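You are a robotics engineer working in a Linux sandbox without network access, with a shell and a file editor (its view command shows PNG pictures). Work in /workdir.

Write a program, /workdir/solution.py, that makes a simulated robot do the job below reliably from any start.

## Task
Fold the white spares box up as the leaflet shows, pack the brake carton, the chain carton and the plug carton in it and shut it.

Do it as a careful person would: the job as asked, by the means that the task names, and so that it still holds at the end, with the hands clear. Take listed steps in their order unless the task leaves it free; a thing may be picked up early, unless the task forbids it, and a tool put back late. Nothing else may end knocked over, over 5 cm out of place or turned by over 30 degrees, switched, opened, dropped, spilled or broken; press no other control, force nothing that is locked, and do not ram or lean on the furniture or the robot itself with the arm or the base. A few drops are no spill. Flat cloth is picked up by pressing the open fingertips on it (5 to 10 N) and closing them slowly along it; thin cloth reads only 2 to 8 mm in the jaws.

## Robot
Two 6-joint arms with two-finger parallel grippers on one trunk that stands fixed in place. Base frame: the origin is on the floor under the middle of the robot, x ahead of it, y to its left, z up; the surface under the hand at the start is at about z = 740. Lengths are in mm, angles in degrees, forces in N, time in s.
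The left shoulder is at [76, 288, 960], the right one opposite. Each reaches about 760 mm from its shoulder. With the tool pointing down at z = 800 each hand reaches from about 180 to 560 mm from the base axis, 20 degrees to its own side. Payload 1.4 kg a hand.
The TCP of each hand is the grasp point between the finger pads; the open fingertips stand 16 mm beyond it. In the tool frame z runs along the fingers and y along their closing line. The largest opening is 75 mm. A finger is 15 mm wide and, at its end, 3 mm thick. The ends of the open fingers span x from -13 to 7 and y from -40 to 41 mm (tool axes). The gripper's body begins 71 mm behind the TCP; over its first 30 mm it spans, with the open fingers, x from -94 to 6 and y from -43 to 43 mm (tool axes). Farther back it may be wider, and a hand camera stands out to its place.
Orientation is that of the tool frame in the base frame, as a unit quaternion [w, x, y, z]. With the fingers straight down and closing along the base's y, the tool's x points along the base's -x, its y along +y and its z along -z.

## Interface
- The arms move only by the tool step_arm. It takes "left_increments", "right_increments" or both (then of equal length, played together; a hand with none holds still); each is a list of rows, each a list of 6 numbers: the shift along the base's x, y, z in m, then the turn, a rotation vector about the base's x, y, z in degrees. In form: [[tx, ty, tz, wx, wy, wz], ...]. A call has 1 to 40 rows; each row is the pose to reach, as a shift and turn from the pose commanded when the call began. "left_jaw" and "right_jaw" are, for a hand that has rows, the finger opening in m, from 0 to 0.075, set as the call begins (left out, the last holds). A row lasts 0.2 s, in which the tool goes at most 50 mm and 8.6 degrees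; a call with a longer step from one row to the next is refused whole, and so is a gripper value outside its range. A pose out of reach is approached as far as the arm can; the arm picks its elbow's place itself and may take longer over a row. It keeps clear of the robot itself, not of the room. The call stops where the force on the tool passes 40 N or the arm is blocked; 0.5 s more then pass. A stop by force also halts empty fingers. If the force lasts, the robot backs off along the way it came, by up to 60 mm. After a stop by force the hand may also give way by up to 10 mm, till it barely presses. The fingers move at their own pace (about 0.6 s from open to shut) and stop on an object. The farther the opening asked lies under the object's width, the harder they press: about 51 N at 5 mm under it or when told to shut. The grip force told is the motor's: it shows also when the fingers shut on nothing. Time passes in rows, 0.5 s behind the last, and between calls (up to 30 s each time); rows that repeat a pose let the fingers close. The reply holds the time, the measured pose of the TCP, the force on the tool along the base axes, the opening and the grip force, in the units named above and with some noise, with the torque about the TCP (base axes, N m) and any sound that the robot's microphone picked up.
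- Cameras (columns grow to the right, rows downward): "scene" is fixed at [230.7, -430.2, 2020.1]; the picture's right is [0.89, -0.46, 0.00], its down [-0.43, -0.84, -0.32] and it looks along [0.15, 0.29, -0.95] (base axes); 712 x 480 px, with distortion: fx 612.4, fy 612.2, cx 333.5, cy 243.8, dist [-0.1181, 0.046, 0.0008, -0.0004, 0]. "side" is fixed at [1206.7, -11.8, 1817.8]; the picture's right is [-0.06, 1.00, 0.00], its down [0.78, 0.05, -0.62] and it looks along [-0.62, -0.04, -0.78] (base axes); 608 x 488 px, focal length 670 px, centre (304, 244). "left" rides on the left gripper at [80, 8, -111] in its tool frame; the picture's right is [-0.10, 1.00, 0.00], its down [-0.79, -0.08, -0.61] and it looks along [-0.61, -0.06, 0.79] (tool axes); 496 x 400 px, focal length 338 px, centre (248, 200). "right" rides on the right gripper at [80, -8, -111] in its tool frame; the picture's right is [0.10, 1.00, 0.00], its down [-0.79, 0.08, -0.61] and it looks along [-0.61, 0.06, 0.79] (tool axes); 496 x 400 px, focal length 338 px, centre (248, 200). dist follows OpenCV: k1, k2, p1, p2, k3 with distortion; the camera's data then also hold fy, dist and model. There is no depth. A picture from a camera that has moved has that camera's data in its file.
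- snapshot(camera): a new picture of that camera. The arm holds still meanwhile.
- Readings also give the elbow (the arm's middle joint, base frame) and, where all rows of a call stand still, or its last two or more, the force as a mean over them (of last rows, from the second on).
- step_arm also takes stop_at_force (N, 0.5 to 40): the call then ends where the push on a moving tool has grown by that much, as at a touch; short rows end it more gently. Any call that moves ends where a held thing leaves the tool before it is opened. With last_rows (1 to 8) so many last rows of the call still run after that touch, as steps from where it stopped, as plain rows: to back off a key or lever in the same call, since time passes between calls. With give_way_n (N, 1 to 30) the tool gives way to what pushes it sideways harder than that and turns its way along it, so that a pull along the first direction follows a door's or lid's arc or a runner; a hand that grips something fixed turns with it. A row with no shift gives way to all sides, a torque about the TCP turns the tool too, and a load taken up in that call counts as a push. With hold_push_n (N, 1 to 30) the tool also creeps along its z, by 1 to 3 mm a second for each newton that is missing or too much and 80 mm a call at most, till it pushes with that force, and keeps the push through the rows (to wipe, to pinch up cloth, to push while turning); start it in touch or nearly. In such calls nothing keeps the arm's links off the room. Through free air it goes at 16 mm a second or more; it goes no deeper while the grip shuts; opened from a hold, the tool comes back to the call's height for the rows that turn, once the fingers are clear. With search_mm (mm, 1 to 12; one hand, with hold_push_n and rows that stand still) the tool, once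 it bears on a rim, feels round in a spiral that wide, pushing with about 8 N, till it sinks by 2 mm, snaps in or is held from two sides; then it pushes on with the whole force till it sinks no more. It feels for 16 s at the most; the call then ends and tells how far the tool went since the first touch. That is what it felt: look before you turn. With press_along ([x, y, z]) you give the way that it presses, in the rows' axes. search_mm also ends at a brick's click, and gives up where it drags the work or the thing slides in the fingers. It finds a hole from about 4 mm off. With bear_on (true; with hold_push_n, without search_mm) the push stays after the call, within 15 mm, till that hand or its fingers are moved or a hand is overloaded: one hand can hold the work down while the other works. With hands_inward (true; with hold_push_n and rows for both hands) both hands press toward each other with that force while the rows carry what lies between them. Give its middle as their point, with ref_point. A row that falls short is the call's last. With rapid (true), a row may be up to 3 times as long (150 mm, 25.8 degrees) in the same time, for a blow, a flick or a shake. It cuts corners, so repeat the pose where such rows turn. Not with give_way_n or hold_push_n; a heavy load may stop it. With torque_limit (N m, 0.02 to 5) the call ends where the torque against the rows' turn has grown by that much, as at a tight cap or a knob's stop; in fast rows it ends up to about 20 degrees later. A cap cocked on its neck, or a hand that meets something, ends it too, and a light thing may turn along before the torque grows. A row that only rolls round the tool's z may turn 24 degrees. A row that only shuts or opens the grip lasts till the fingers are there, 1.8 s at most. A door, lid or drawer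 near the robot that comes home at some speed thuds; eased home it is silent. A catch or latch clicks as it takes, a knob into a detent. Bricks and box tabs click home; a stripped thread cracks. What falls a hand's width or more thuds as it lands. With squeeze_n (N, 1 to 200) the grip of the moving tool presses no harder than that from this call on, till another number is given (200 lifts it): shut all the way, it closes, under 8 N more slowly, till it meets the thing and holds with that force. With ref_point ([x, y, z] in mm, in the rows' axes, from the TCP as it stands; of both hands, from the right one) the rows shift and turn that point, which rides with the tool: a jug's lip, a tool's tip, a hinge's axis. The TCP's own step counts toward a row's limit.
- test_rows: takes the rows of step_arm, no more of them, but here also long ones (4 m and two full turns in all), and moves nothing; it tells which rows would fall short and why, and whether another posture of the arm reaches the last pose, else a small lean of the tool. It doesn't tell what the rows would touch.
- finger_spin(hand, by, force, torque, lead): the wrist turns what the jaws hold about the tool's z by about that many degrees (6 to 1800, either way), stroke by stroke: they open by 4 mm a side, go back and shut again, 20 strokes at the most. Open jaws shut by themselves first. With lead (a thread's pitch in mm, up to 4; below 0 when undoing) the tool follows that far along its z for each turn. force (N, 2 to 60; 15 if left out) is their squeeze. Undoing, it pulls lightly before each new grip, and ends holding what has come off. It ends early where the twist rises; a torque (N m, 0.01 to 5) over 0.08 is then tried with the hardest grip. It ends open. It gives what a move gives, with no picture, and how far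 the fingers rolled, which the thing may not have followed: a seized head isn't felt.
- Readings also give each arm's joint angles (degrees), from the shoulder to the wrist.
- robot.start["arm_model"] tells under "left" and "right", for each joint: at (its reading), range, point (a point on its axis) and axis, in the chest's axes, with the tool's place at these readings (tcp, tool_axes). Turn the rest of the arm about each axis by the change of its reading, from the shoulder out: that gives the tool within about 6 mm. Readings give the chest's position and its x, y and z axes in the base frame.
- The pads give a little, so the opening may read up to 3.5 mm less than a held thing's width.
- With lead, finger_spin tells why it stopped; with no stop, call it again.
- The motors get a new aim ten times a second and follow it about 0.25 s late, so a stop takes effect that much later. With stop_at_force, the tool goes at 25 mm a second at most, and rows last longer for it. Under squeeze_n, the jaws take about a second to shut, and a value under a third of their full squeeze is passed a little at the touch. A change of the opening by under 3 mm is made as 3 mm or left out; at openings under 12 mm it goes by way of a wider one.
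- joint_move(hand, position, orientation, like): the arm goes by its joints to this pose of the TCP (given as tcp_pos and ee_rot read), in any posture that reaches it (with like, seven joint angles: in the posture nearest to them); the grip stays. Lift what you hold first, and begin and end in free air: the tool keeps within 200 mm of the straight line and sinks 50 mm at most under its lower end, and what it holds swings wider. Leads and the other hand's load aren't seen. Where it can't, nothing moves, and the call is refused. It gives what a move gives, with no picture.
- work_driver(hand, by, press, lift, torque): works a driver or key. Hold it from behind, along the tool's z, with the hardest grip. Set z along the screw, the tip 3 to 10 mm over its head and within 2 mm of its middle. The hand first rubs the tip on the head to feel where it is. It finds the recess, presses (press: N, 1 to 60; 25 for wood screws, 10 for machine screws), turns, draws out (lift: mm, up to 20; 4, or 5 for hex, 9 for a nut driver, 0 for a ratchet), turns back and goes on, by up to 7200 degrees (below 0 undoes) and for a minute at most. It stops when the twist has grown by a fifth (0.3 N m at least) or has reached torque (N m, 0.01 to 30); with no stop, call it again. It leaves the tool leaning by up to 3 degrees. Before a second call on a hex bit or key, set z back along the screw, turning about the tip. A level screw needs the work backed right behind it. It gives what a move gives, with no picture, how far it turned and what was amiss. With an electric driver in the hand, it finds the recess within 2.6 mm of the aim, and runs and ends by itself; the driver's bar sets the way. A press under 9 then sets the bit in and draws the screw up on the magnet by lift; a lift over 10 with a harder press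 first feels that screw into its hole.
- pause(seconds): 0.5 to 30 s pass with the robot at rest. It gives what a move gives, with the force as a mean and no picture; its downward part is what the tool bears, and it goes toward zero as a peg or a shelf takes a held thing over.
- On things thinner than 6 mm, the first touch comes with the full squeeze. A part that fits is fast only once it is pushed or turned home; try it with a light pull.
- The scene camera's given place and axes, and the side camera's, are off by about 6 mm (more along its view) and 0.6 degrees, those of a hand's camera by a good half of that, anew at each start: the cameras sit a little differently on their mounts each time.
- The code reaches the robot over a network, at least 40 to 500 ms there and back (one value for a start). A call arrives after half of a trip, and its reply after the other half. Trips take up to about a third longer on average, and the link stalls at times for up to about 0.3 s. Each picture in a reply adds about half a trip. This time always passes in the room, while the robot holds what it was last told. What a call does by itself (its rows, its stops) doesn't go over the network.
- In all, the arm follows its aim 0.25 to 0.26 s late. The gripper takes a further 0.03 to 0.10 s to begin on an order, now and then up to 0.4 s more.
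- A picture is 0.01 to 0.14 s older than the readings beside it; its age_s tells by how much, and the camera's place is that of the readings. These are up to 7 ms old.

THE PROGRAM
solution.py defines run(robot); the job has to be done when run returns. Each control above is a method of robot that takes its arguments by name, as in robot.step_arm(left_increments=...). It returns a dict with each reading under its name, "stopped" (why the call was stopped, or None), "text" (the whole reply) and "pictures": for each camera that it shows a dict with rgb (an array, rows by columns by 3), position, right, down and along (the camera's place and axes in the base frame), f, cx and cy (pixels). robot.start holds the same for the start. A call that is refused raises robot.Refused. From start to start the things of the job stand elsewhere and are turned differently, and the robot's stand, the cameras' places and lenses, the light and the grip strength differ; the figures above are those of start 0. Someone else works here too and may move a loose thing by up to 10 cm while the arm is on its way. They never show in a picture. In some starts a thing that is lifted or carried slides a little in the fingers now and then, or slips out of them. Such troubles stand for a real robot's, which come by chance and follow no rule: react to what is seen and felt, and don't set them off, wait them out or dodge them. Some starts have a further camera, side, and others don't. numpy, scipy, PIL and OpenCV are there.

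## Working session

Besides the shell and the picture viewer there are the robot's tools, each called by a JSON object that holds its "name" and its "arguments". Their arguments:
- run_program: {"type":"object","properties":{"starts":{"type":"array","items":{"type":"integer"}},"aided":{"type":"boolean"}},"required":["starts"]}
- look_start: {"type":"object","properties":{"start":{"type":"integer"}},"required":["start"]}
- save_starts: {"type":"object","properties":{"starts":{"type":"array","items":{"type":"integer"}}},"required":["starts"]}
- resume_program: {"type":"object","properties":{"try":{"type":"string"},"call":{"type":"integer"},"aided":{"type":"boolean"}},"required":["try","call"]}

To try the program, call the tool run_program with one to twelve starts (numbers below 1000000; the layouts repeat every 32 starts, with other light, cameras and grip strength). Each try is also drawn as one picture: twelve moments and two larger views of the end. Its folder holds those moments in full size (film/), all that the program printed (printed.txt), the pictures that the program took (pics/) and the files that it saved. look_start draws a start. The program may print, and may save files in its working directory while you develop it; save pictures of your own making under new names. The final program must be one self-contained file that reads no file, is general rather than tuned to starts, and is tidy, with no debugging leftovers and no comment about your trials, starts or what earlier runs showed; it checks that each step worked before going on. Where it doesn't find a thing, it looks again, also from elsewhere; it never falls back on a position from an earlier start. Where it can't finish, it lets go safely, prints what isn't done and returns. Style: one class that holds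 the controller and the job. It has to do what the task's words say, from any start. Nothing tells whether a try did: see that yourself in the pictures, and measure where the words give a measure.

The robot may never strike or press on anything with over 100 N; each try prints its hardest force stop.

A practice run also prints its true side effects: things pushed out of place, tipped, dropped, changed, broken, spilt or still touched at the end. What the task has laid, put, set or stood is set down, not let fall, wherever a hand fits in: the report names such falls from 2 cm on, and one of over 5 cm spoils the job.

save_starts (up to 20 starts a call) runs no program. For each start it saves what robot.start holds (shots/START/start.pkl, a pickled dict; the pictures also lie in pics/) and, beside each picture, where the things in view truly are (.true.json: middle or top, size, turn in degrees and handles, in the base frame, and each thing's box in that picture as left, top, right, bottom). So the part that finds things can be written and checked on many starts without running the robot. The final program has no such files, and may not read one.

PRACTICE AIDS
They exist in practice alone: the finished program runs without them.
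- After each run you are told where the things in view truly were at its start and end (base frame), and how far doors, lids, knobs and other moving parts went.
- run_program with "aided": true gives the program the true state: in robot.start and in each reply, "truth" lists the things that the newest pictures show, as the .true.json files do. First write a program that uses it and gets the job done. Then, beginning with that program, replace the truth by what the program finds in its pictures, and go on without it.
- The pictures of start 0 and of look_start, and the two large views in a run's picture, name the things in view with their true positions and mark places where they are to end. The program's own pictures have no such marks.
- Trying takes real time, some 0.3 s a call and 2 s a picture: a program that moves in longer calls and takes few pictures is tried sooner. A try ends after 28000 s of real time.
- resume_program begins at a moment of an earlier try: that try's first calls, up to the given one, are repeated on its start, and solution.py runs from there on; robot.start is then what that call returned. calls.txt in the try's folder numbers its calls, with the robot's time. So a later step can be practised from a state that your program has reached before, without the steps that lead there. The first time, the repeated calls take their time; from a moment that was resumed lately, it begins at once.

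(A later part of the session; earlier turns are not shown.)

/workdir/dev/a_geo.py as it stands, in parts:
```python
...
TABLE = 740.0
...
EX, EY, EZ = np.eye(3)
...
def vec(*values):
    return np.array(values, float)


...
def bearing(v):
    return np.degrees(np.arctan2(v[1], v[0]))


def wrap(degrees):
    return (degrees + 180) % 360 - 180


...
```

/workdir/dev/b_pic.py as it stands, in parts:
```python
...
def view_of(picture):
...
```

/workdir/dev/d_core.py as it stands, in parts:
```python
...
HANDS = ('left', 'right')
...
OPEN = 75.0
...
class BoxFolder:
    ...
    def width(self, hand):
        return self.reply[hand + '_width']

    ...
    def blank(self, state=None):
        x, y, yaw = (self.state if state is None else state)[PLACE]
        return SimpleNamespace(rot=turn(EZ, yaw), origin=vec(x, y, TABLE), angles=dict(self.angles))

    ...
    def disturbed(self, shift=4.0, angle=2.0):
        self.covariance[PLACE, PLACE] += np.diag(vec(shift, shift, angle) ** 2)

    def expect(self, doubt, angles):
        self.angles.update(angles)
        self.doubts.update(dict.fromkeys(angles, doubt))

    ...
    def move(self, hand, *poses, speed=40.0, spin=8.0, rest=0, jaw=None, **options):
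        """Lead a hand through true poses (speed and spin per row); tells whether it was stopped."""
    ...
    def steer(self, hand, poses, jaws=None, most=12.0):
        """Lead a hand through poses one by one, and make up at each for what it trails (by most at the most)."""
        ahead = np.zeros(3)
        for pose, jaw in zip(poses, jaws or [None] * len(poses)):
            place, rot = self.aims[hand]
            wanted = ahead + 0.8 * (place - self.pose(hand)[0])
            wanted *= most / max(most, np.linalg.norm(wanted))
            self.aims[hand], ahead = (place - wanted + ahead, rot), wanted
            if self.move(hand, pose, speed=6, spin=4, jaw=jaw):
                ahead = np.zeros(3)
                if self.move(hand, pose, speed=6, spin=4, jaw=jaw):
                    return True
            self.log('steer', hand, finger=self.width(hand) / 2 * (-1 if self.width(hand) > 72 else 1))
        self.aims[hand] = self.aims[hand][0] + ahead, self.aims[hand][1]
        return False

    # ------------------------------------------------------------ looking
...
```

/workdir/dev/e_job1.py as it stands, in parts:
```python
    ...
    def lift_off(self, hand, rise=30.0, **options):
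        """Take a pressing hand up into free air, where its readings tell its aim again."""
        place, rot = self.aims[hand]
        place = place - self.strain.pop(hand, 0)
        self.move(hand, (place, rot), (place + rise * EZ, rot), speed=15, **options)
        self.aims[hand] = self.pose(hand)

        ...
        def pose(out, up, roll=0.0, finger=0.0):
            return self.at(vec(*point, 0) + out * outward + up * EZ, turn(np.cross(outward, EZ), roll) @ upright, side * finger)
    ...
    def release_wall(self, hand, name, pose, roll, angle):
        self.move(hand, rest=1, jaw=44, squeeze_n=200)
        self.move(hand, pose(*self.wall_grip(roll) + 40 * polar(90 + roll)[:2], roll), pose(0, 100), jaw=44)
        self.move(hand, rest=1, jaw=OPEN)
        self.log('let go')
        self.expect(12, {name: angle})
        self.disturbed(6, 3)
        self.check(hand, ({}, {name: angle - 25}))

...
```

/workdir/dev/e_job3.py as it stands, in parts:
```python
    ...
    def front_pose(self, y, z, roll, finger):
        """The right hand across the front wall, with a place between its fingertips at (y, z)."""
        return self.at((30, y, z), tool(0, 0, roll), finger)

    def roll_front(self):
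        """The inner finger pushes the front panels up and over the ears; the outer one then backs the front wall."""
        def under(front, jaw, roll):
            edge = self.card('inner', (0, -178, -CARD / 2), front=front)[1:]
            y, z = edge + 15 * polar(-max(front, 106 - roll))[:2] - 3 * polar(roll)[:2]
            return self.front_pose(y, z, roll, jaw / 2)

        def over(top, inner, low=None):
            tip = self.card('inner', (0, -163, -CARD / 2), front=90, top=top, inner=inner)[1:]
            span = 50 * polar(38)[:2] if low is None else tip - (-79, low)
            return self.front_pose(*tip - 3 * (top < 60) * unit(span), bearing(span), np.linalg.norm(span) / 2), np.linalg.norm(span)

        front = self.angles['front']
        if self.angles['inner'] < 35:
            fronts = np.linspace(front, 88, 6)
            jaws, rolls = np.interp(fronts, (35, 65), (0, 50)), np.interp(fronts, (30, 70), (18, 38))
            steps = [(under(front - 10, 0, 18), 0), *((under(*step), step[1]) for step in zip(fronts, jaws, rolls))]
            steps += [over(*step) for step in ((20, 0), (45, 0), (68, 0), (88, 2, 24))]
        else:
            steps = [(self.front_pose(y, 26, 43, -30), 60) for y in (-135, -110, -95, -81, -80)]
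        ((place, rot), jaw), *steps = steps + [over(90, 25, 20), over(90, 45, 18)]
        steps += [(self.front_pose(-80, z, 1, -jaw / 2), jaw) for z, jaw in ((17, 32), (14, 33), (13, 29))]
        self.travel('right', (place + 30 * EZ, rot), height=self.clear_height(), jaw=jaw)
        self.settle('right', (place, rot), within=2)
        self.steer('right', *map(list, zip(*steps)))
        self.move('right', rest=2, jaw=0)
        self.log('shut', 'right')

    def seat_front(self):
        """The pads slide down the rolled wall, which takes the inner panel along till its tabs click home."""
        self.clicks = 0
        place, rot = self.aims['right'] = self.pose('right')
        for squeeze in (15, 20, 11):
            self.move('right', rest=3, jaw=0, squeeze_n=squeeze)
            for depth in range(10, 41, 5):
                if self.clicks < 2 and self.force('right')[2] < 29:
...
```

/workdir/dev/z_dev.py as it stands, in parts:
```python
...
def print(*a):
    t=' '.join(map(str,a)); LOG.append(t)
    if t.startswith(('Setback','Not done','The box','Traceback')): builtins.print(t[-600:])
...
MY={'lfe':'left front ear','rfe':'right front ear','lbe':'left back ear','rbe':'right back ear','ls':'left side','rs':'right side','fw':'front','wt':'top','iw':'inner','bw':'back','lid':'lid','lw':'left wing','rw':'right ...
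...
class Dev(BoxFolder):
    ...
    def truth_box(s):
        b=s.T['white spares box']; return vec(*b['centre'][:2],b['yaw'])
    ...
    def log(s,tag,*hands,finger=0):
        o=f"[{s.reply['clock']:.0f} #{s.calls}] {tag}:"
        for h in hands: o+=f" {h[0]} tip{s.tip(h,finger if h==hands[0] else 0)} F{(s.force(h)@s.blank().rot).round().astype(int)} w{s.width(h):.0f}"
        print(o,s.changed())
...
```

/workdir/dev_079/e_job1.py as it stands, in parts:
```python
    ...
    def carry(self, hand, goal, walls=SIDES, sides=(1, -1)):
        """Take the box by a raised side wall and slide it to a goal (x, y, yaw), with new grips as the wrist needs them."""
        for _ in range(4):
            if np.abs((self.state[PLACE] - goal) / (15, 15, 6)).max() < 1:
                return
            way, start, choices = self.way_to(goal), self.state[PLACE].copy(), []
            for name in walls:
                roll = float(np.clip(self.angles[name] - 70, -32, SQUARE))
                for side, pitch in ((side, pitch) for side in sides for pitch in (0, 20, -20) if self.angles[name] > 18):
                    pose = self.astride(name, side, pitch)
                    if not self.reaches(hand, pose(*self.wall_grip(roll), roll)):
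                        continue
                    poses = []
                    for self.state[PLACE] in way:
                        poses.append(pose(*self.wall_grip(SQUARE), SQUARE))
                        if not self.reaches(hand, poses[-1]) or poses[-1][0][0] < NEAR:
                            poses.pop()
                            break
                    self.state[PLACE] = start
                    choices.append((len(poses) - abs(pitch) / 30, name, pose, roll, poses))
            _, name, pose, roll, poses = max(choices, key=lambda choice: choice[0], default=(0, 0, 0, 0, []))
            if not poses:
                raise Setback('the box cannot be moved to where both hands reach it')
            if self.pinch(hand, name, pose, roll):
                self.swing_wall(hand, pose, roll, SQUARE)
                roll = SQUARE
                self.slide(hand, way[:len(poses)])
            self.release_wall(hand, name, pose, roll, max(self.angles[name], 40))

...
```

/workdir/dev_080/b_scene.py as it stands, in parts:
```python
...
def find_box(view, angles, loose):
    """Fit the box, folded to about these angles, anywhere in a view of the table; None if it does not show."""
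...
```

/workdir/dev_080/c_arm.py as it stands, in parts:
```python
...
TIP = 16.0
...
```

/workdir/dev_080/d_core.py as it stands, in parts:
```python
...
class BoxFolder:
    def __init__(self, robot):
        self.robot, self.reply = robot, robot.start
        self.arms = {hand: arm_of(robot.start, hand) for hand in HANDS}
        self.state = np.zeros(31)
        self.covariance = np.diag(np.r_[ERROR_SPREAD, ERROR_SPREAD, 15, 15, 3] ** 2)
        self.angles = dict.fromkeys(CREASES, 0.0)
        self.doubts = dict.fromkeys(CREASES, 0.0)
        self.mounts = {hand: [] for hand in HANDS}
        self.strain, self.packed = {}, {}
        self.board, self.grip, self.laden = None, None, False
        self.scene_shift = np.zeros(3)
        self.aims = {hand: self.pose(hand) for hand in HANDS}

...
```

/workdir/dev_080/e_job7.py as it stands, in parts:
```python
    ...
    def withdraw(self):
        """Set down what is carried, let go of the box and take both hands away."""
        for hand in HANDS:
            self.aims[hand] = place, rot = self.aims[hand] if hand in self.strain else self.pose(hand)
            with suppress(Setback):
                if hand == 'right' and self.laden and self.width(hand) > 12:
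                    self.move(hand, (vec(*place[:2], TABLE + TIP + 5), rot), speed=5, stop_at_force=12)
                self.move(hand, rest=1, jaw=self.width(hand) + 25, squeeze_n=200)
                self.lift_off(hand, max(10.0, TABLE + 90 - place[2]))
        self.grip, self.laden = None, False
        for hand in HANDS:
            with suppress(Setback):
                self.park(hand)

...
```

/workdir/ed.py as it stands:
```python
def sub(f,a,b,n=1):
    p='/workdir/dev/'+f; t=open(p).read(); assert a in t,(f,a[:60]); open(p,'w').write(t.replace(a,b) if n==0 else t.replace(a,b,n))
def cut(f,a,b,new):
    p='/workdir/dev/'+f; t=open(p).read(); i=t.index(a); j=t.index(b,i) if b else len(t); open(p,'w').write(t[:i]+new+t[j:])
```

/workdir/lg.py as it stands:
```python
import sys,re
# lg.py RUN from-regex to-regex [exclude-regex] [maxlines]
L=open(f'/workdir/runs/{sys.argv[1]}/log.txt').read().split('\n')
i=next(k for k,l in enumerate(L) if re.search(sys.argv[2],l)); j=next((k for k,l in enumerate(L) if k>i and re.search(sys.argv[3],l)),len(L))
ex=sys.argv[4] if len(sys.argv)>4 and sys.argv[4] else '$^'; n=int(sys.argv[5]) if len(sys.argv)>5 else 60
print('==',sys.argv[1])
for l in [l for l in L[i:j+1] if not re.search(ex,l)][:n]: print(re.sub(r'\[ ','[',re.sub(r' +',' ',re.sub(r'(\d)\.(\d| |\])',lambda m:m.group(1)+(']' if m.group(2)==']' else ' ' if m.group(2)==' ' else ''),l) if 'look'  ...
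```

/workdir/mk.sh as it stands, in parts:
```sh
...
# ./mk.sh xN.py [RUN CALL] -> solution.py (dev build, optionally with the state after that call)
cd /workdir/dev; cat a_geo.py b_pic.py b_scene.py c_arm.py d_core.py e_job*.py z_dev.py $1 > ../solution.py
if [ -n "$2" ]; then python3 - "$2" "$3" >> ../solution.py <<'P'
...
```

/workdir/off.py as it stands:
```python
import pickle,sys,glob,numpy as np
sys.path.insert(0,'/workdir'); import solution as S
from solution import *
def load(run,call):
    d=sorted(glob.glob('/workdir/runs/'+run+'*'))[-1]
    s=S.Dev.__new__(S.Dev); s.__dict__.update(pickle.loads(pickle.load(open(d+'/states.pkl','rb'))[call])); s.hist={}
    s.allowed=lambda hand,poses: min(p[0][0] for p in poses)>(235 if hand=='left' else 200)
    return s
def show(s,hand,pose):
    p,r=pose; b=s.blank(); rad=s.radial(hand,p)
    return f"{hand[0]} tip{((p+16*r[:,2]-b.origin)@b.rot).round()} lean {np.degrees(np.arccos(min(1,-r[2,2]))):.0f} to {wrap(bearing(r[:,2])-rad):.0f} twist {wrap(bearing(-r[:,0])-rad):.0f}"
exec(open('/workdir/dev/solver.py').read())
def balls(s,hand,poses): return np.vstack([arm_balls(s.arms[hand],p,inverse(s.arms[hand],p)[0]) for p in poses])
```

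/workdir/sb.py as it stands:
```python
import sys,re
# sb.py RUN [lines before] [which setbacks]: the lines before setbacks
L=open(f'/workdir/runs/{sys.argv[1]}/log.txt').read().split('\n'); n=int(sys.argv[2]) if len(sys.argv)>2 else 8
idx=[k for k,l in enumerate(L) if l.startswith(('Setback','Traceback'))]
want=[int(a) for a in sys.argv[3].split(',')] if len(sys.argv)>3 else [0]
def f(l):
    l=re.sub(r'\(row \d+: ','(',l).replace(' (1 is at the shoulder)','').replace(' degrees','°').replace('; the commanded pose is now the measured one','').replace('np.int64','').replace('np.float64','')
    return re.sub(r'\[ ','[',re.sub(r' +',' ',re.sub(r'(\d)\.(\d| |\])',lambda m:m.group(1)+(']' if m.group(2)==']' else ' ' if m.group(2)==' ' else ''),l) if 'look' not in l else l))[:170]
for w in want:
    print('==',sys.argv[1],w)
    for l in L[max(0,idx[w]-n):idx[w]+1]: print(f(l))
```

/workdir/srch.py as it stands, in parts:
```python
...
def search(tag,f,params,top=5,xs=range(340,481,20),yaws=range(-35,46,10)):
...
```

```bash
cd /workdir && python3 - <<'E'
from ed import *
sub('d_core.py',"""            if self.move(hand, pose, speed=6, spin=4, jaw=jaw):
                ahead = np.zeros(3)
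                if self.move(hand, pose, speed=6, spin=4, jaw=jaw):
                    return True
""","""            for _ in range(4):
                if not self.move(hand, pose, speed=6, spin=4, jaw=jaw):
                    break
                ahead = np.zeros(3)
""")
sub('d_core.py',"        self.aims[hand] = self.aims[hand][0] + ahead, self.aims[hand][1]\n        return False\n","        self.aims[hand] = self.aims[hand][0] + ahead, self.aims[hand][1]\n")
sub('e_job3.py',"""            steps += [over(*step) for step in ((20, 0), (45, 0), (68, 0), (88, 2, 24))]
        else:
            steps = [(self.front_pose(y, 26, 43, -30), 60) for y in (-135, -110, -95, -81, -80)]
        ((place, rot), jaw), *steps = steps + [over(90, 25, 20), over(90, 45, 18)]
        steps += [(self.front_pose(-80, z, 1, -jaw / 2), jaw) for z, jaw in ((17, 32), (14, 33), (13, 29))]
""","""            steps += [over(*step) for step in ((20, 0), (45, 0), (68, 0), (88, 2, 24), (90, 25, 20))]
        else:
            steps = [(self.front_pose(y, 37, 20, -OPEN / 2), OPEN) for y in (-135, -110, -95, -83, -78, -78)]
            steps += [(self.front_pose(-78, 37, 38, -25), 50), over(88, 2, 33), over(90, 25, 26)]
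        ((place, rot), jaw), *steps = steps + [over(90, 45, 18)]
        steps += [(self.front_pose(-80, z, 1, -jaw / 2), jaw) for z, jaw in ((16, 32), (10, 34), (8, 30))]
""")
sub('e_job3.py',"""        self.log('shut', 'right')

""","""        self.log('shut', 'right')
        place, rot = self.pose('right')
        for rise in (6, 12, 18):
            if self.width('right') > 12:
                self.aims['right'] = place, rot
                self.move('right', (place + 6 * EZ, rot), speed=3, rest=2, jaw=0)
                self.log('lifted', 'right')

""")
sub('e_job1.py',"""        self.expect(12, {name: angle})
        self.disturbed(6, 3)""","""        if self.doubts[name]:
            self.expect(12, {name: angle})
        self.disturbed(6, 3)""")
cut('e_job7.py',"        for hand in HANDS:\n            self.aims[hand] = place, rot","        self.grip, self.laden = None",'''        for hand in sorted(HANDS, key=lambda hand: self.width(hand) > 1, reverse=True):
            self.aims[hand] = place, rot = self.aims[hand] if hand in self.strain else self.pose(hand)
            with suppress(Setback):
                if hand == 'right' and self.laden and self.width(hand) > 12:
                    self.move(hand, (vec(*place[:2], TABLE + TIP + 5), rot), speed=5, stop_at_force=12)
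                self.move(hand, rest=2, jaw=self.width(hand) + (15 if self.laden else 45) * (self.width(hand) > 1), squeeze_n=200)
                self.lift_off(hand, max(10.0, TABLE + 90 - place[2]))
''')
E
cat > dev/x2.py <<'E'
def job(s):
    place, rot = s.pose('right'); s.aims['right']=place,rot
    for rise in (4, 8, 12, 16, 20):
        if s.width('right') > 12:
            s.move('right', (place + rise * EZ, rot), speed=3, rest=2, jaw=0)
            s.log('lifted', 'right')
    s.seat_front()
E
./mk.sh x2.py 084_start21 372
```

```text
(no output)
```

{"name": "resume_program", "arguments": {"try": "084_start21", "call": 372, "aided": true}}

```text
start 21: the program ran to its end; ended at 446 s after 11 calls; force stops 1, the hardest at 40 N; side effects: spares box is still touched; picture: runs/085_start21/film.png
truly, at the start (base frame, mm): white spares box middle [335.0, 311.0, 741.0], turned -23.0 degrees; brake carton middle [268.0, -50.0, 762.0], turned -84.0 degrees; white spares box inside top [336.0, 313.0, 743.0], turned -23.0 degrees; chain carton middle [353.0, -47.0, 761.0], turned -94.0 degrees; plug carton middle [438.0, -44.0, 763.0], turned -85.0 degrees; spares board middle [348.0, -47.0, 746.0], turned -88.0 degrees; white spares box left side middle [224.0, 359.0, 741.0], turned to 0.0 degrees (shut 90.0, open 0.0); white spares box left front ear middle [184.0, 265.0, 741.0], turned to -0.0 degrees (shut 90.0, open 0.0); white spares box front wall middle [296.0, 219.0, 741.0], turned to -0.0 degrees (shut 90.0, open 0.0); white spares box wall top middle [285.0, 194.0, 741.0], turned to -0.0 degrees (shut 90.0, open 0.0); white spares box inner wall middle [274.0, 169.0, 741.0], turned to -0.0 degrees (shut 90.0, open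 0.0); white spares box left back ear middle [264.0, 451.0, 741.0], turned to 0.0 degrees (shut 90.0, open 0.0); white spares box back wall middle [375.0, 404.0, 741.0], turned to -0.0 degrees (shut 90.0, open 0.0); white spares box right front ear middle [406.0, 170.0, 741.0], turned to -0.0 degrees (shut 90.0, open 0.0); white spares box right side middle [446.0, 264.0, 741.0], turned to 0.0 degrees (shut 90.0, open 0.0); white spares box right back ear middle [485.0, 356.0, 741.0], turned to 0.0 degrees (shut 90.0, open 0.0)
truly, at the end (base frame, mm): white spares box middle [379.0, 200.0, 741.0], turned -39.0 degrees; brake carton middle [268.0, -50.0, 762.0], turned -84.0 degrees; white spares box inside top [380.0, 202.0, 743.0], turned -39.0 degrees; chain carton middle [353.0, -47.0, 761.0], turned -94.0 degrees; plug carton middle [438.0, -44.0, 763.0], turned -85.0 degrees; white spares box inner wall middle [335.0, 146.0, 767.0], turned to 97.9 degrees (shut 90.0, open 0.0); white spares box wall top middle [333.0, 143.0, 790.0], turned to 81.1 degrees (shut 90.0, open 0.0); white spares box front wall middle [331.0, 141.0, 766.0], turned to 89.5 degrees (shut 90.0, open 0.0); white spares box right front ear middle [385.0, 101.0, 766.0], turned to 89.6 degrees (shut 90.0, open 0.0); white spares box back wall middle [442.0, 279.0, 742.0], turned to 0.1 degrees (shut 90.0, open 0.0); white spares box left side middle [304.0, 261.0, 766.0], turned to 90.1 degrees (shut 90.0, open 0.0); white spares box right side middle [454.0, 140.0, 766.0], turned to 90.0 degrees (shut 90.0, open 0.0); white spares box left back ear middle [358.0, 344.0, 765.0], turned to -21.9 degrees (shut 90.0, open 0.0); white spares box left front ear middle [281.0, 185.0, 765.0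], turned to 89.6 degrees (shut 90.0, open 0.0); white spares box right back ear middle [524.0, 209.0, 765.0], turned to -24.6 degrees (shut 90.0, open 0.0); white spares box lid middle [502.0, 353.0, 742.0], turned to -0.2 degrees (shut 90.0, open 0.0)
truly, parts that move: white spares box left side turns from 90 (shut) to 0 (open) degrees: 0 at the start, 0 to 152.4 on the way, 90.1 at the end; white spares box left front ear turns from 90 (shut) to 0 (open) degrees: -0 at the start, -45.1 to 143.9 on the way, 89.6 at the end; white spares box front wall turns from 90 (shut) to 0 (open) degrees: -0 at the start, -0.1 to 90.6 on the way, 89.5 at the end; white spares box wall top turns from 90 (shut) to 0 (open) degrees: -0 at the start, -0 to 98.5 on the way, 81.1 at the end; white spares box inner wall turns from 90 (shut) to 0 (open) degrees: -0 at the start, -0 to 109.7 on the way, 97.9 at the end; white spares box left back ear turns from 90 (shut) to 0 (open) degrees: 0 at the start, -45.5 to 0.3 on the way, -21.9 at the end; white spares box back wall turns from 90 (shut) to 0 (open) degrees: -0 at the start, -1.3 to 2.2 on the way, 0.1 at the end; white spares box right front ear turns from 90 (shut) to 0 (open) degrees: -0 at the start, -49.7 to 140.7 on the way, 89.6 at the end
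Traceback Traceback (most recent call last):
  File "solution.py", line 1786, in run
    try: job(s)
         ~~~^^^
  File "solution.py", line 1795, in job
    s.seat_front()
    ~~~~~~~~~~~~^^
  File "solution.py", line 1265, in seat_front
    self.move('right', rest=2, jaw=24, squeeze_n=200)
    ~~~~~~~~~^^^^^^^^^^^^^^^^^^^^^^^^^^^^^^^^^^^^^^^^
  File "solution.py", line 687, in move
    raise Setback(f'the {hand} arm met something')
<run_path>.Setback: the right arm met something
```

```bash
cd /workdir && python3 lg.py 085_start21 . xxx; python3 lg.py 084_start27 'STEP 6' 'Setback' 'xx' 40 | cut -c1-170
```

```text
== 085_start21
[435 #373] lifted: r tip[29 -67 14] F[0 -3 3] w20 fw=90 wt=95 iw=63
[436 #374] lifted: r tip[29 -67 17] F[1 -1 -2] w19 wt=90 iw=71 box(380, 201, -39, 1)
[438 #375] lifted: r tip[30 -72 19] F[-1 2 -4] w8 wt=70 iw=110 box(380, 200, -39, 1)
 #380 heard: click, click
[443 #380] seated 2: r tip[28 -74 10] F[3 3 20] w9 wt=80 iw=100 box(380, 200, -39, 0)
 #383 stopped in row 1 (left hand): the force on the tool passed its limit at 40 N (the readings are from after the stop); the
Traceback Traceback (most recent call last):
 File "solution.py", line 1786, in run
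 try: job(s)
 ~~~^^^
 File "solution.py", line 1795, in job
 s.seat_front()
 ~~~~~~~~~~~~^^
 File "solution.py", line 1265, in seat_front
 self.move('right', rest=2, jaw=24, squeeze_n=200)
 ~~~~~~~~~^^^^^^^^^^^^^^^^^^^^^^^^^^^^^^^^^^^^^^^^
 File "solution.py", line 687, in move
 raise Setback(f'the {hand} arm met something')
<run_path>.Setback: the right arm met something
== 084_start27
[1044 #729] STEP 6: bw=31 box(441, 191, 35, 0)
[1049 #731] carried [380 165 -20]: r tip[-47 -73 15] F[0 0 2] w9 box(379, 164, -20, 0)
 #736 look l 183/0.83 moved[-2.7 -2.5 0.2] 
[1069 #744] brake carton [436 -45 752 ] 100 (0, 20, 0) -> (array([440, -48, 752 ]), 101, np.float64(0)): box(380, 165, -20, 0)
[1075 #748] gripped: r tip[130 -176 18] F[1 0 2] w45 
[1079 #750] over slot -48 lean 20: r tip[-48 5 71] F[-2 -10 -2] w45 
[1084 #754] down: r tip[-48 3 11] F[0 2 5] w45 
[1091 #759] placed (array([-49, 6 , 3 ]), 90, np.float64(0)): 
[1102 #766] chain carton [518 -36 752 ] 91 (0, 20, 0) -> (array([523, -39, 752 ]), 91, np.float64(0)): 
[1109 #771] gripped: r tip[206 -141 18] F[2 3 2] w39 
[1113 #773] over slot 12 lean 25: r tip[15 2 76] F[-2 -7 -1] w39 box(295, 242, -20, 0)
 #776 stopped in row 6 (right hand): the force on the tool passed its limit at 40 N (the readings are from after the stop); th
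Setback (cartons packed): the right arm met something
```

```bash
cd /workdir && python3 lg.py 084_start27 'Setback' 'xxxx' 'touch' 48 | cut -c1-150 | sed 's/np.int64//g; s/np.float64//g'
```

```text
== 084_start27
Setback (cartons packed): the right arm met something
[1130 #785] located [366 452 -198] 04 board [296 240 740] 72: box(294, 242, -20, 0)
 #787 look l 57/0.63 moved[13.5 -29.1 -1.2] 
[1135 #787] STEP 6: 
[1177 #804] pinched: l tip[-96 -1 23] F[1 1 2] w0 bw=23 rbe=80 lid=-2 box(293, 242, -19, 0)
[1180 #807] let go: box(288, 243, -16, 0)
 #808 look l FAILED ((5), (0.06))
 #810 look l FAILED ((36), (0.56))
 #812 look l FAILED ((0), (0.0))
Setback (cartons packed): the box is lost from sight
[1197 #820] located [340 462 -192] 01 board [292 240 740] 75: 
 #822 look l 60/0.61 moved[9.4 -16.3 -2. ] bw=31±27(23)
[1202 #822] STEP 6: 
[1244 #839] pinched: l tip[-98 0 25] F[2 1 2] w0 lbe=80 bw=5 lid=-0 rw=75 box(283, 244, -13, 0)
[1247 #842] let go: rw=89 box(280, 244, -11, 0)
 #843 look l FAILED ((37), (0.4))
 #845 look l 35/0.62 moved[-50. 14.7 2.8] lbe=86±27(80) ls=68±3(92) bw=31±27(5) rw=95±27(89)
[1296 #864] pinched: l tip[-110 -1 24] F[-1 1 0] w2 box(279, 245, -12, 0)
[1310 #868] carried [380 305 -20]: l tip[-100 -3 25] F[-1 0 2] w2 bw=7 lid=-2 rw=95 box(445, 505, 161, 0)
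[1313 #871] let go: rw=94
 #872 look l FAILED ((41), (0.41))
 #874 look l FAILED ((107), (0.55))
 #876 look l FAILED ((80), (0.59))
Setback (cartons packed): the box is lost from sight
[1328 #884] located [442 504 -198] 02 board [516 -32 740] 96: 
 #886 look l 54/0.81 moved[-10.8 12.3 -0.5] lbe=86±122(80) ls=69±4(91) bw=31±122(7)
[1334 #886] STEP 6: 
[1358 #904] pinched: l tip[-109 -1 24] F[2 1 1] w2 ls=90
[1364 #908] carried [380 465 -176]: l tip[-96 -2 28] F[0 0 3] w2 ls=92 bw=4 box(384, 458, -175, 1)
[1367 #911] let go: box(382, 458, -175, 0)
 #912 look l 26/0.64 moved[-4.3 -0.6 1.5] lbe=86±122(80) ls=84±4(92) bw=31±122(5)
[1380 #929] pinched: l tip[-100 -0 24] F[0 0 1] w2 box(383, 458, -175, 0)
[1392 #933] carried [380 165 -20]: l tip[-93 -1 25] F[-3 1 6] w2 box(387, 166, -21, 0)
[1397 #936] let go: box(388, 166, -21, 0)
 #937 look l 110/0.79 moved[10.3 -0.3 -0.8] lbe=87±3(80) ls=85±3(92) bw=-1±8(4) lid=3±14(-2) lw=86±3(93)
[1408 #945] chain carton [505 96 740 ] 23 (0, 30, 0) -> None: lid=-1
[1409 #946] placed None: 
[1419 #953] chain carton [505 96 740 ] 23 (0, 30, 0) -> None: 
[1420 #954] placed None: 
[1431 #961] chain carton [505 96 740 ] 23 (0, 30, 0) -> None: 
[1432 #962] placed None: 
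[1442 #969] chain carton [505 96 740 ] 23 (0, 30, 0) -> None: 
[1443 #970] placed None: 
[1454 #977] chain carton [505 96 740 ] 23 (0, 30, 0) -> None: 
[1455 #978] placed None: 
Setback (cartons packed): the chain carton is not in the box
[1464 #986] located [386 162 -20] 08 board [416 156 740] 72: 
 #988 look l FAILED ((108), (0.54))
```

```bash
cd /workdir && cat dev/b_scene.py | sed -n '1,200p'
```

```text
# ---------------------------------------------------------------- finding things on the table

CELL = 4.0
PLAN = np.moveaxis(np.mgrid[60:860:CELL, -640:700:CELL], 0, -1)
BOARD = vec(160, 280, 12)
# name: (size, hue, how far the hue may be off)
CARTONS = {'brake carton': (vec(85, 45, 20), -4, 15), 'chain carton': (vec(60, 40, 18), 223, 22), 'plug carton': (vec(88, 24, 22), 57, 16)}
CORNERS = np.array([(x, y, z) for x in (-0.5, 0.5) for y in (-0.5, 0.5) for z in (0, 1)])


def on_level(view, pixel, z):
    """The point at a height that a pixel shows."""
    camera = np.array([[view.focal[0], 0, view.centre[0]], [0, view.focal[1], view.centre[1]], [0, 0, 1]])
    ray = view.axes @ vec(*cv2.undistortPoints(np.array([[pixel]], float), camera, view.dist).ravel(), 1)
    return view.eye + ray * (z - view.eye[2]) / min(ray[2], -0.01)


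def plan_of(view, z):
    """Seen from above: where at a height there is white, grey and brown."""
    pixels = project(view, np.dstack([PLAN, np.full(PLAN.shape[:2], z)])).astype(np.float32)
    red, _, blue = cv2.remap(balanced(view), pixels, None, cv2.INTER_LINEAR).transpose(2, 0, 1)
    brown = (red - blue) / (red + blue + 0.04) > 0.14
    return [layer.astype(np.float32) for layer in (~brown & (blue > 0.75), ~brown & (blue > 0.33) & (blue <= 0.75), brown)]


def best_places(inside, around, shapes, yaws, count):
    """The places (x, y, yaw) at which convex shapes, given by yaw, gather most of one layer and their rim most of another."""
    found = []
    for yaw in yaws:
        stencil = np.zeros((181, 181), np.uint8)
        for shape in shapes(yaw):
            cv2.fillConvexPoly(stencil, cv2.convexHull(np.round(shape[:, 1::-1] / CELL + 90).astype(np.int32)), 1)
        rim = cv2.dilate(stencil, np.ones((9, 9), np.uint8)) - stencil
        score = sum(cv2.filter2D(layer, -1, part / np.float32(part.sum()), borderType=cv2.BORDER_CONSTANT)
                    for layer, part in ((inside, stencil), (around, rim)))
        score[PLAN[..., 0] > 640] = -9
        found.append((score.max(), vec(*PLAN.reshape(-1, 2)[score.argmax()], yaw)))
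    best = []
    for score, place in sorted(found, key=lambda item: -item[0]):
        if all(abs(wrap(place[2] - other[2])) > 14 for _, other in best):
            best.append((score, place))
    return best[:count]


def find_box(view, angles, loose):
    """Fit the box, folded to about these angles, anywhere in a view of the table; None if it does not show."""
    white, grey, brown = plan_of(view, TABLE + CARD)
    eye = view.eye - vec(400, 170, TABLE)
    panels = [np.pad(OUTLINES[name], ((0, 0), (0, 1))) @ rot.T + shift for name, (rot, shift) in panel_frames(angles).items()]

    def shadows(yaw):
        return [eye + (points - eye) * eye[2] / (eye[2] - points[:, 2:]) for points in (p @ turn(EZ, yaw).T for p in panels)]

    fits = []
    for _, (x, y, yaw) in best_places(white + 0.3 * grey - brown, 0.5 * (brown - white), shadows, range(-220, 140, 4), 4):
        blank = SimpleNamespace(rot=turn(EZ, yaw), origin=vec(x, y, TABLE), angles=dict(angles))
        fits.append(fit_blank(view, blank, blank.origin, (0.3, 0.3, 4, 12, 12, 6), loose))
    fit = max(filter(None, fits), key=lambda fit: fit.score, default=None)
    return fit if fit and fit.found > 40 and fit.share > 0.5 else None


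def find_board(view):
    """The middle and the turn of the grey board that the cartons lie on, or None."""
    white, grey, brown = plan_of(view, TABLE + BOARD[2])
    cartons = np.zeros_like(grey)
    for carton in filter(None, (find_carton(view, name, lambda _: TABLE + BOARD[2]) for name in CARTONS)):
        cartons[np.linalg.norm(PLAN - carton.foot[:2], axis=2) < 30] = 1
    (score, place), = best_places((PLAN[..., 0] > 150) * np.where(cartons, 6, grey - 0.5 * brown - 0.3 * white), 0.5 * (brown - grey),
                                  lambda yaw: [CORNERS * BOARD @ turn(EZ, yaw).T], range(0, 180, 3), 1)
    return SimpleNamespace(centre=vec(*place[:2], TABLE), yaw=place[2], score=score) if score > 0.5 else None


def carton_blobs(view, name):
    """The outlines (pixels) of the largest patches that have a carton's colour."""
    hue, saturation, value = cv2.cvtColor(cv2.GaussianBlur(view.rgb, (0, 0), 0.7) / 255, cv2.COLOR_RGB2HSV).transpose(2, 0, 1)
    coloured = (saturation > 0.24) & (saturation * value > 0.05) & (view.blind == 0)
    wood = np.median(np.r_[hue[coloured & (abs(hue - 32) < 10)], np.full(200, 32)])
    _, middle, spread = CARTONS[name]
    mask = (coloured & (abs(wrap(hue - middle - 0.7 * (wood - 32))) < spread)).astype(np.uint8)
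    mask = cv2.morphologyEx(mask, cv2.MORPH_OPEN, np.ones((2, 2), np.uint8), anchor=(0, 0)) & mask
    gap = int(22 * view.focal[0] / (view.eye[2] - TABLE)) | 1
    _, labels = cv2.connectedComponents(mask)
    mask[np.bincount(labels.ravel())[labels] < gap ** 2 / 20] = 0
    _, labels = cv2.connectedComponents(cv2.dilate(mask, np.ones((gap, gap), np.uint8)))
    areas = np.bincount(labels[mask > 0], minlength=1)
    return [cv2.convexHull(np.argwhere((labels == label) & (mask > 0))[:, ::-1].astype(np.int32))[:, 0].astype(float)
            for label in np.argsort(-areas)[:12] if areas[label] > gap ** 2 / 3]


def find_carton(view, name, ground):
    """The foot, turn and size of a carton as it lies, or None; ground gives the height of what is under a point."""
    size, best = CARTONS[name][0], None
    ways = np.array([polar(angle)[:2] for angle in range(0, 360, 10)])
    for outline in carton_blobs(view, name):
        middle = on_level(view, outline.mean(0), TABLE + 20)
        ends = outline[(outline @ ways.T).argmax(0)]
        shown = sees(view, ends + 3 * ways, 1)
        if not (150 < middle[0] < 720 and abs(middle[1]) < 640) or shown.sum() < 18:
            continue
        level, scale = ground(middle), np.linalg.norm(middle - view.eye) / view.focal[0]
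        for penalty, lying in ((0, size), (scale, size[[0, 2, 1]]), (1.5 * scale, size[[1, 2, 0]])):
            def misses(place):
                pixels = project(view, vec(*place[:2], level) + CORNERS * lying @ turn(EZ, place[2]).T)
                whole, top = (((part @ ways.T).max(0) - (ends * ways).sum(1) - 0.7) * scale for part in (pixels, pixels[1::2]))
                return np.minimum(whole, 0) + shown * (0.2 * np.maximum(whole, 0) + 0.8 * np.maximum(top, 0))

            for yaw in (0, 60, 120):
                fit = least_squares(misses, (*middle[:2], yaw), loss='soft_l1', f_scale=1.5, max_nfev=20)
                error = np.abs(fit.fun).sum() / shown.sum() + penalty
                if error < 2 + 1.5 * scale and (best is None or error < best.error):
                    best = SimpleNamespace(foot=vec(*fit.x[:2], level), yaw=fit.x[2], size=lying, error=error)
    return best
```

```bash
cd /workdir && python3 - <<'E'
import re
for f in ('lg.py','sb.py'):
    t=open(f).read().replace("if 'look' not in l else l","if 'look' not in l and 'located' not in l else l"); open(f,'w').write(t)
E
ls runs/084_start27/pics | grep scene | head -3; cat > loc.py <<'E'
from off import *
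import builtins,json,re,cv2,sys
from PIL import Image
P=builtins.print
def scene(f):
    j=json.load(open(f[:-4]+'.json')); j['rgb']=np.array(Image.open(f).convert('RGB')); return view_of(j)
def cases():
    out=[]
    for f in sorted(glob.glob('/workdir/runs/08[014]_*/pics/*scene.png')+glob.glob('/workdir/runs/08[6-9]_*/pics/*scene.png')+glob.glob('/workdir/runs/09*/pics/*scene.png')):
        n=int(re.findall(r'(\d+)_scene',f)[0])
        if n>20: out.append((f.split('/')[-3],n,f))
    return out
def one(c):
    run,n,f=c
    try: s=load(run,n)
    except KeyError: return None
    tb=s.truth_box(); ang={**s.angles,**{m:s.ang[k] for k,m in S.MY.items() if k in s.ang and s.doubts[m]}}
    v=scene(f); v.eye=v.eye+s.scene_shift
    fit=find_box(v,ang,{k:8 for k,d in s.doubts.items() if d})
    if fit is None: return f'{run} {n} NONE'
    d=np.r_[fit.blank.origin[:2]-tb[:2],wrap(bearing(fit.blank.rot[:,0])-tb[2])]
    return f"{run} {n} {'BAD' if np.abs(d).max()>25 else 'ok'} {d.round()} {fit.found}/{fit.share:.2f}"
if __name__=='__main__':
    from multiprocessing import Pool
    R=[r for r in Pool(2).map(one,cases(),1) if r]
    ok=[r for r in R if ' ok ' in r]; P(len(R),'cases',len(ok),'ok; shares',sorted(r.split()[-1] for r in ok)[::max(1,len(ok)//12)]); P('\n'.join(r for r in R if r not in ok))
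E
time python3 loc.py
```

```text
000_scene.json
000_scene.png
008_scene.json
82 cases 38 ok; shares ['143/0.51', '161/0.59', '173/0.93', '202/0.97', '215/0.96', '220/0.96', '259/0.75', '282/0.97', '343/0.96', '347/0.97', '351/0.98', '352/0.98', '352/0.98']
080_start4 331 BAD [ 7. 32.  2.] 209/0.88
080_start4 332 BAD [ 6. 30.  0.] 212/0.87
080_start4 664 BAD [-20.  18. -27.] 181/0.77
080_start4 687 BAD [  43.  167. -116.] 129/0.70
081_start0 626 BAD [  22. -443.   96.] 159/0.80
081_start0 647 BAD [ 43. 162. 153.] 174/0.94
081_start17 149 BAD [  89. -177.   70.] 265/0.77
081_start17 150 BAD [  93. -181.   71.] 335/0.90
081_start17 660 BAD [ 152. -367.  -15.] 116/0.69
081_start17 682 BAD [ 14. 149. -28.] 113/0.69
081_start25 391 BAD [28. 53. -1.] 163/0.98
081_start25 392 BAD [28. 53. -1.] 162/0.97
081_start25 419 BAD [18. 26.  1.] 145/0.92
081_start25 420 BAD [18. 26.  1.] 145/0.92
081_start25 448 BAD [28. 20. -2.] 155/0.95
081_start25 449 BAD [28. 20. -2.] 155/0.95
081_start6 458 BAD [-56. -56.  -7.] 203/0.74
081_start6 459 BAD [-56. -56.  -7.] 205/0.74
084_start21 435 NONE
084_start21 439 NONE
084_start25 1013 BAD [  10. -363.    2.] 170/0.74
084_start25 743 BAD [-41. -69.  -7.] 205/0.98
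084_start25 991 BAD [  11. -361.    3.] 166/0.82
084_start27 1001 BAD [  71.  196. -179.] 146/0.66
084_start27 1009 BAD [  -2. -144.   -1.] 147/0.90
084_start27 1017 BAD [  -3. -141.   -1.] 123/0.90
084_start27 1025 BAD [  -3. -141.   -1.] 124/0.90
084_start27 1033 BAD [  -3. -142.   -1.] 148/0.90
084_start27 1046 BAD [  -3. -141.   -1.] 149/0.91
084_start27 1047 BAD [  69.   57. -180.] 146/0.67
084_start27 797 BAD [ 155.  129. -178.] 162/0.83
084_start27 819 BAD [162. 128. 178.] 139/0.81
084_start27 842 BAD [ 87. 206. 171.] 168/0.82
084_start27 843 BAD [ 87. 206. 171.] 167/0.81
084_start27 878 BAD [-158. -259. -177.] 139/0.96
084_start27 879 BAD [-158. -260. -177.] 142/0.96
084_start27 943 BAD [  56.  343. -178.] 193/0.94
084_start27 944 BAD [  56.  343. -178.] 209/0.93
084_start28 661 BAD [ 74. 185. 178.] 180/0.81
084_start28 683 BAD [ 43. 164. 152.] 117/0.62
084_start28 703 BAD [ 43. 147. 148.] 138/0.89
084_start6 687 BAD [  56.  170. -179.] 178/0.75
084_start6 708 BAD [ 42. 147. 152.] 106/0.74
084_start6 729 BAD [ 29. 154. -27.] 144/0.75
real	1m19.456s
user	2m34.544s
sys	0m1.571s
```

```bash
cd /workdir && grep -n "scene" runs/084_start27/calls.txt | sed -n '1,8p' | cut -c1-120; ls runs/084_start27/pics | grep scene.png | head -8 | tr '\n' ' '; ls runs/084_start27/pics | wc -l; wc -l runs/084_start27/calls.txt
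```

```text
000_scene.png 008_scene.png 009_scene.png 1001_scene.png 1009_scene.png 1017_scene.png 1025_scene.png 1033_scene.png 266
1062 runs/084_start27/calls.txt
```

```bash
cd /workdir && grep -n "snapshot" runs/084_start27/calls.txt | sed -n '1,6p' | cut -c1-100;  ls runs/084_start27/pics | grep png | sort -n | head -12 | tr '\n' ' '; ls runs/084_start27/pics | grep scene.png | sort -n | tr '\n' ' '; grep -c snapshot runs/084_start27/calls.txt; ls runs/084_start27/pics | grep -v "^000" | grep -c png
```

```text
7:7 8.1 s snapshot
8:8 9.7 s snapshot
10:10 12.9 s snapshot
12:12 15.1 s snapshot
14:14 18.1 s snapshot
16:16 20.5 s snapshot
000_left.png 000_right.png 000_scene.png 000_side.png 008_scene.png 009_scene.png 011_left.png 014_left.png 016_left.png 019_left.png 046_left.png 060_left.png 000_scene.png 008_scene.png 009_scene.png 797_scene.png 819_scene.png 842_scene.png 843_scene.png 878_scene.png 879_scene.png 943_scene.png 944_scene.png 1001_scene.png 1009_scene.png 1017_scene.png 1025_scene.png 1033_scene.png 1046_scene.png 1047_scene.png 1079_scene.png 1087_scene.png 1095_scene.png 1103_scene.png 1111_scene.png 129
129
```

```bash
cd /workdir && python3 - <<'E'
import re,glob,collections
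for r in ['084_start6','084_start28','084_start25','081_start0','081_start17']:
    L=open(f'runs/{r}/log.txt').read().split('\n'); step='-'; o=[]; n=0
    for l in L:
        m=re.search(r'STEP (\d)',l)
        if m: step=m.group(1)
        m=re.search(r'#(\d+) look (\w) (\d+)/([\d.]+)',l)
        if m:
            f,s=int(m.group(3)),float(m.group(4)); n+=1
            if f-1.5*f*(1/s-1)<20: o.append(f'{step}#{m.group(1)}{m.group(2)}:{f}/{s}')
        m=re.search(r'#(\d+) look (\w) FAILED.*?(\d+)\).*?([\d.]+)\)\)',l.replace('int64','').replace('float64',''))
        if m: o.append(f'{step}#{m.group(1)}{m.group(2)}:F{m.group(3)}/{m.group(4)}')
    print(r,n,' '.join(o))
E
```

```text
084_start6 60 2#315l:97/0.61
084_start28 60 3#389l:F37/0.47
084_start25 75 0#125l:61/0.66 3#548l:F35/0.45 3#574l:F22/0.51 3#601l:F23/0.52 3#627l:F24/0.53 3#655l:F23/0.51 3#681l:F22/0.49
081_start0 62 2#246l:82/0.66 3#325l:F40/0.52 3#340l:F25/0.55 3#355l:F25/0.52
081_start17 68 3#389l:F43/0.57
```

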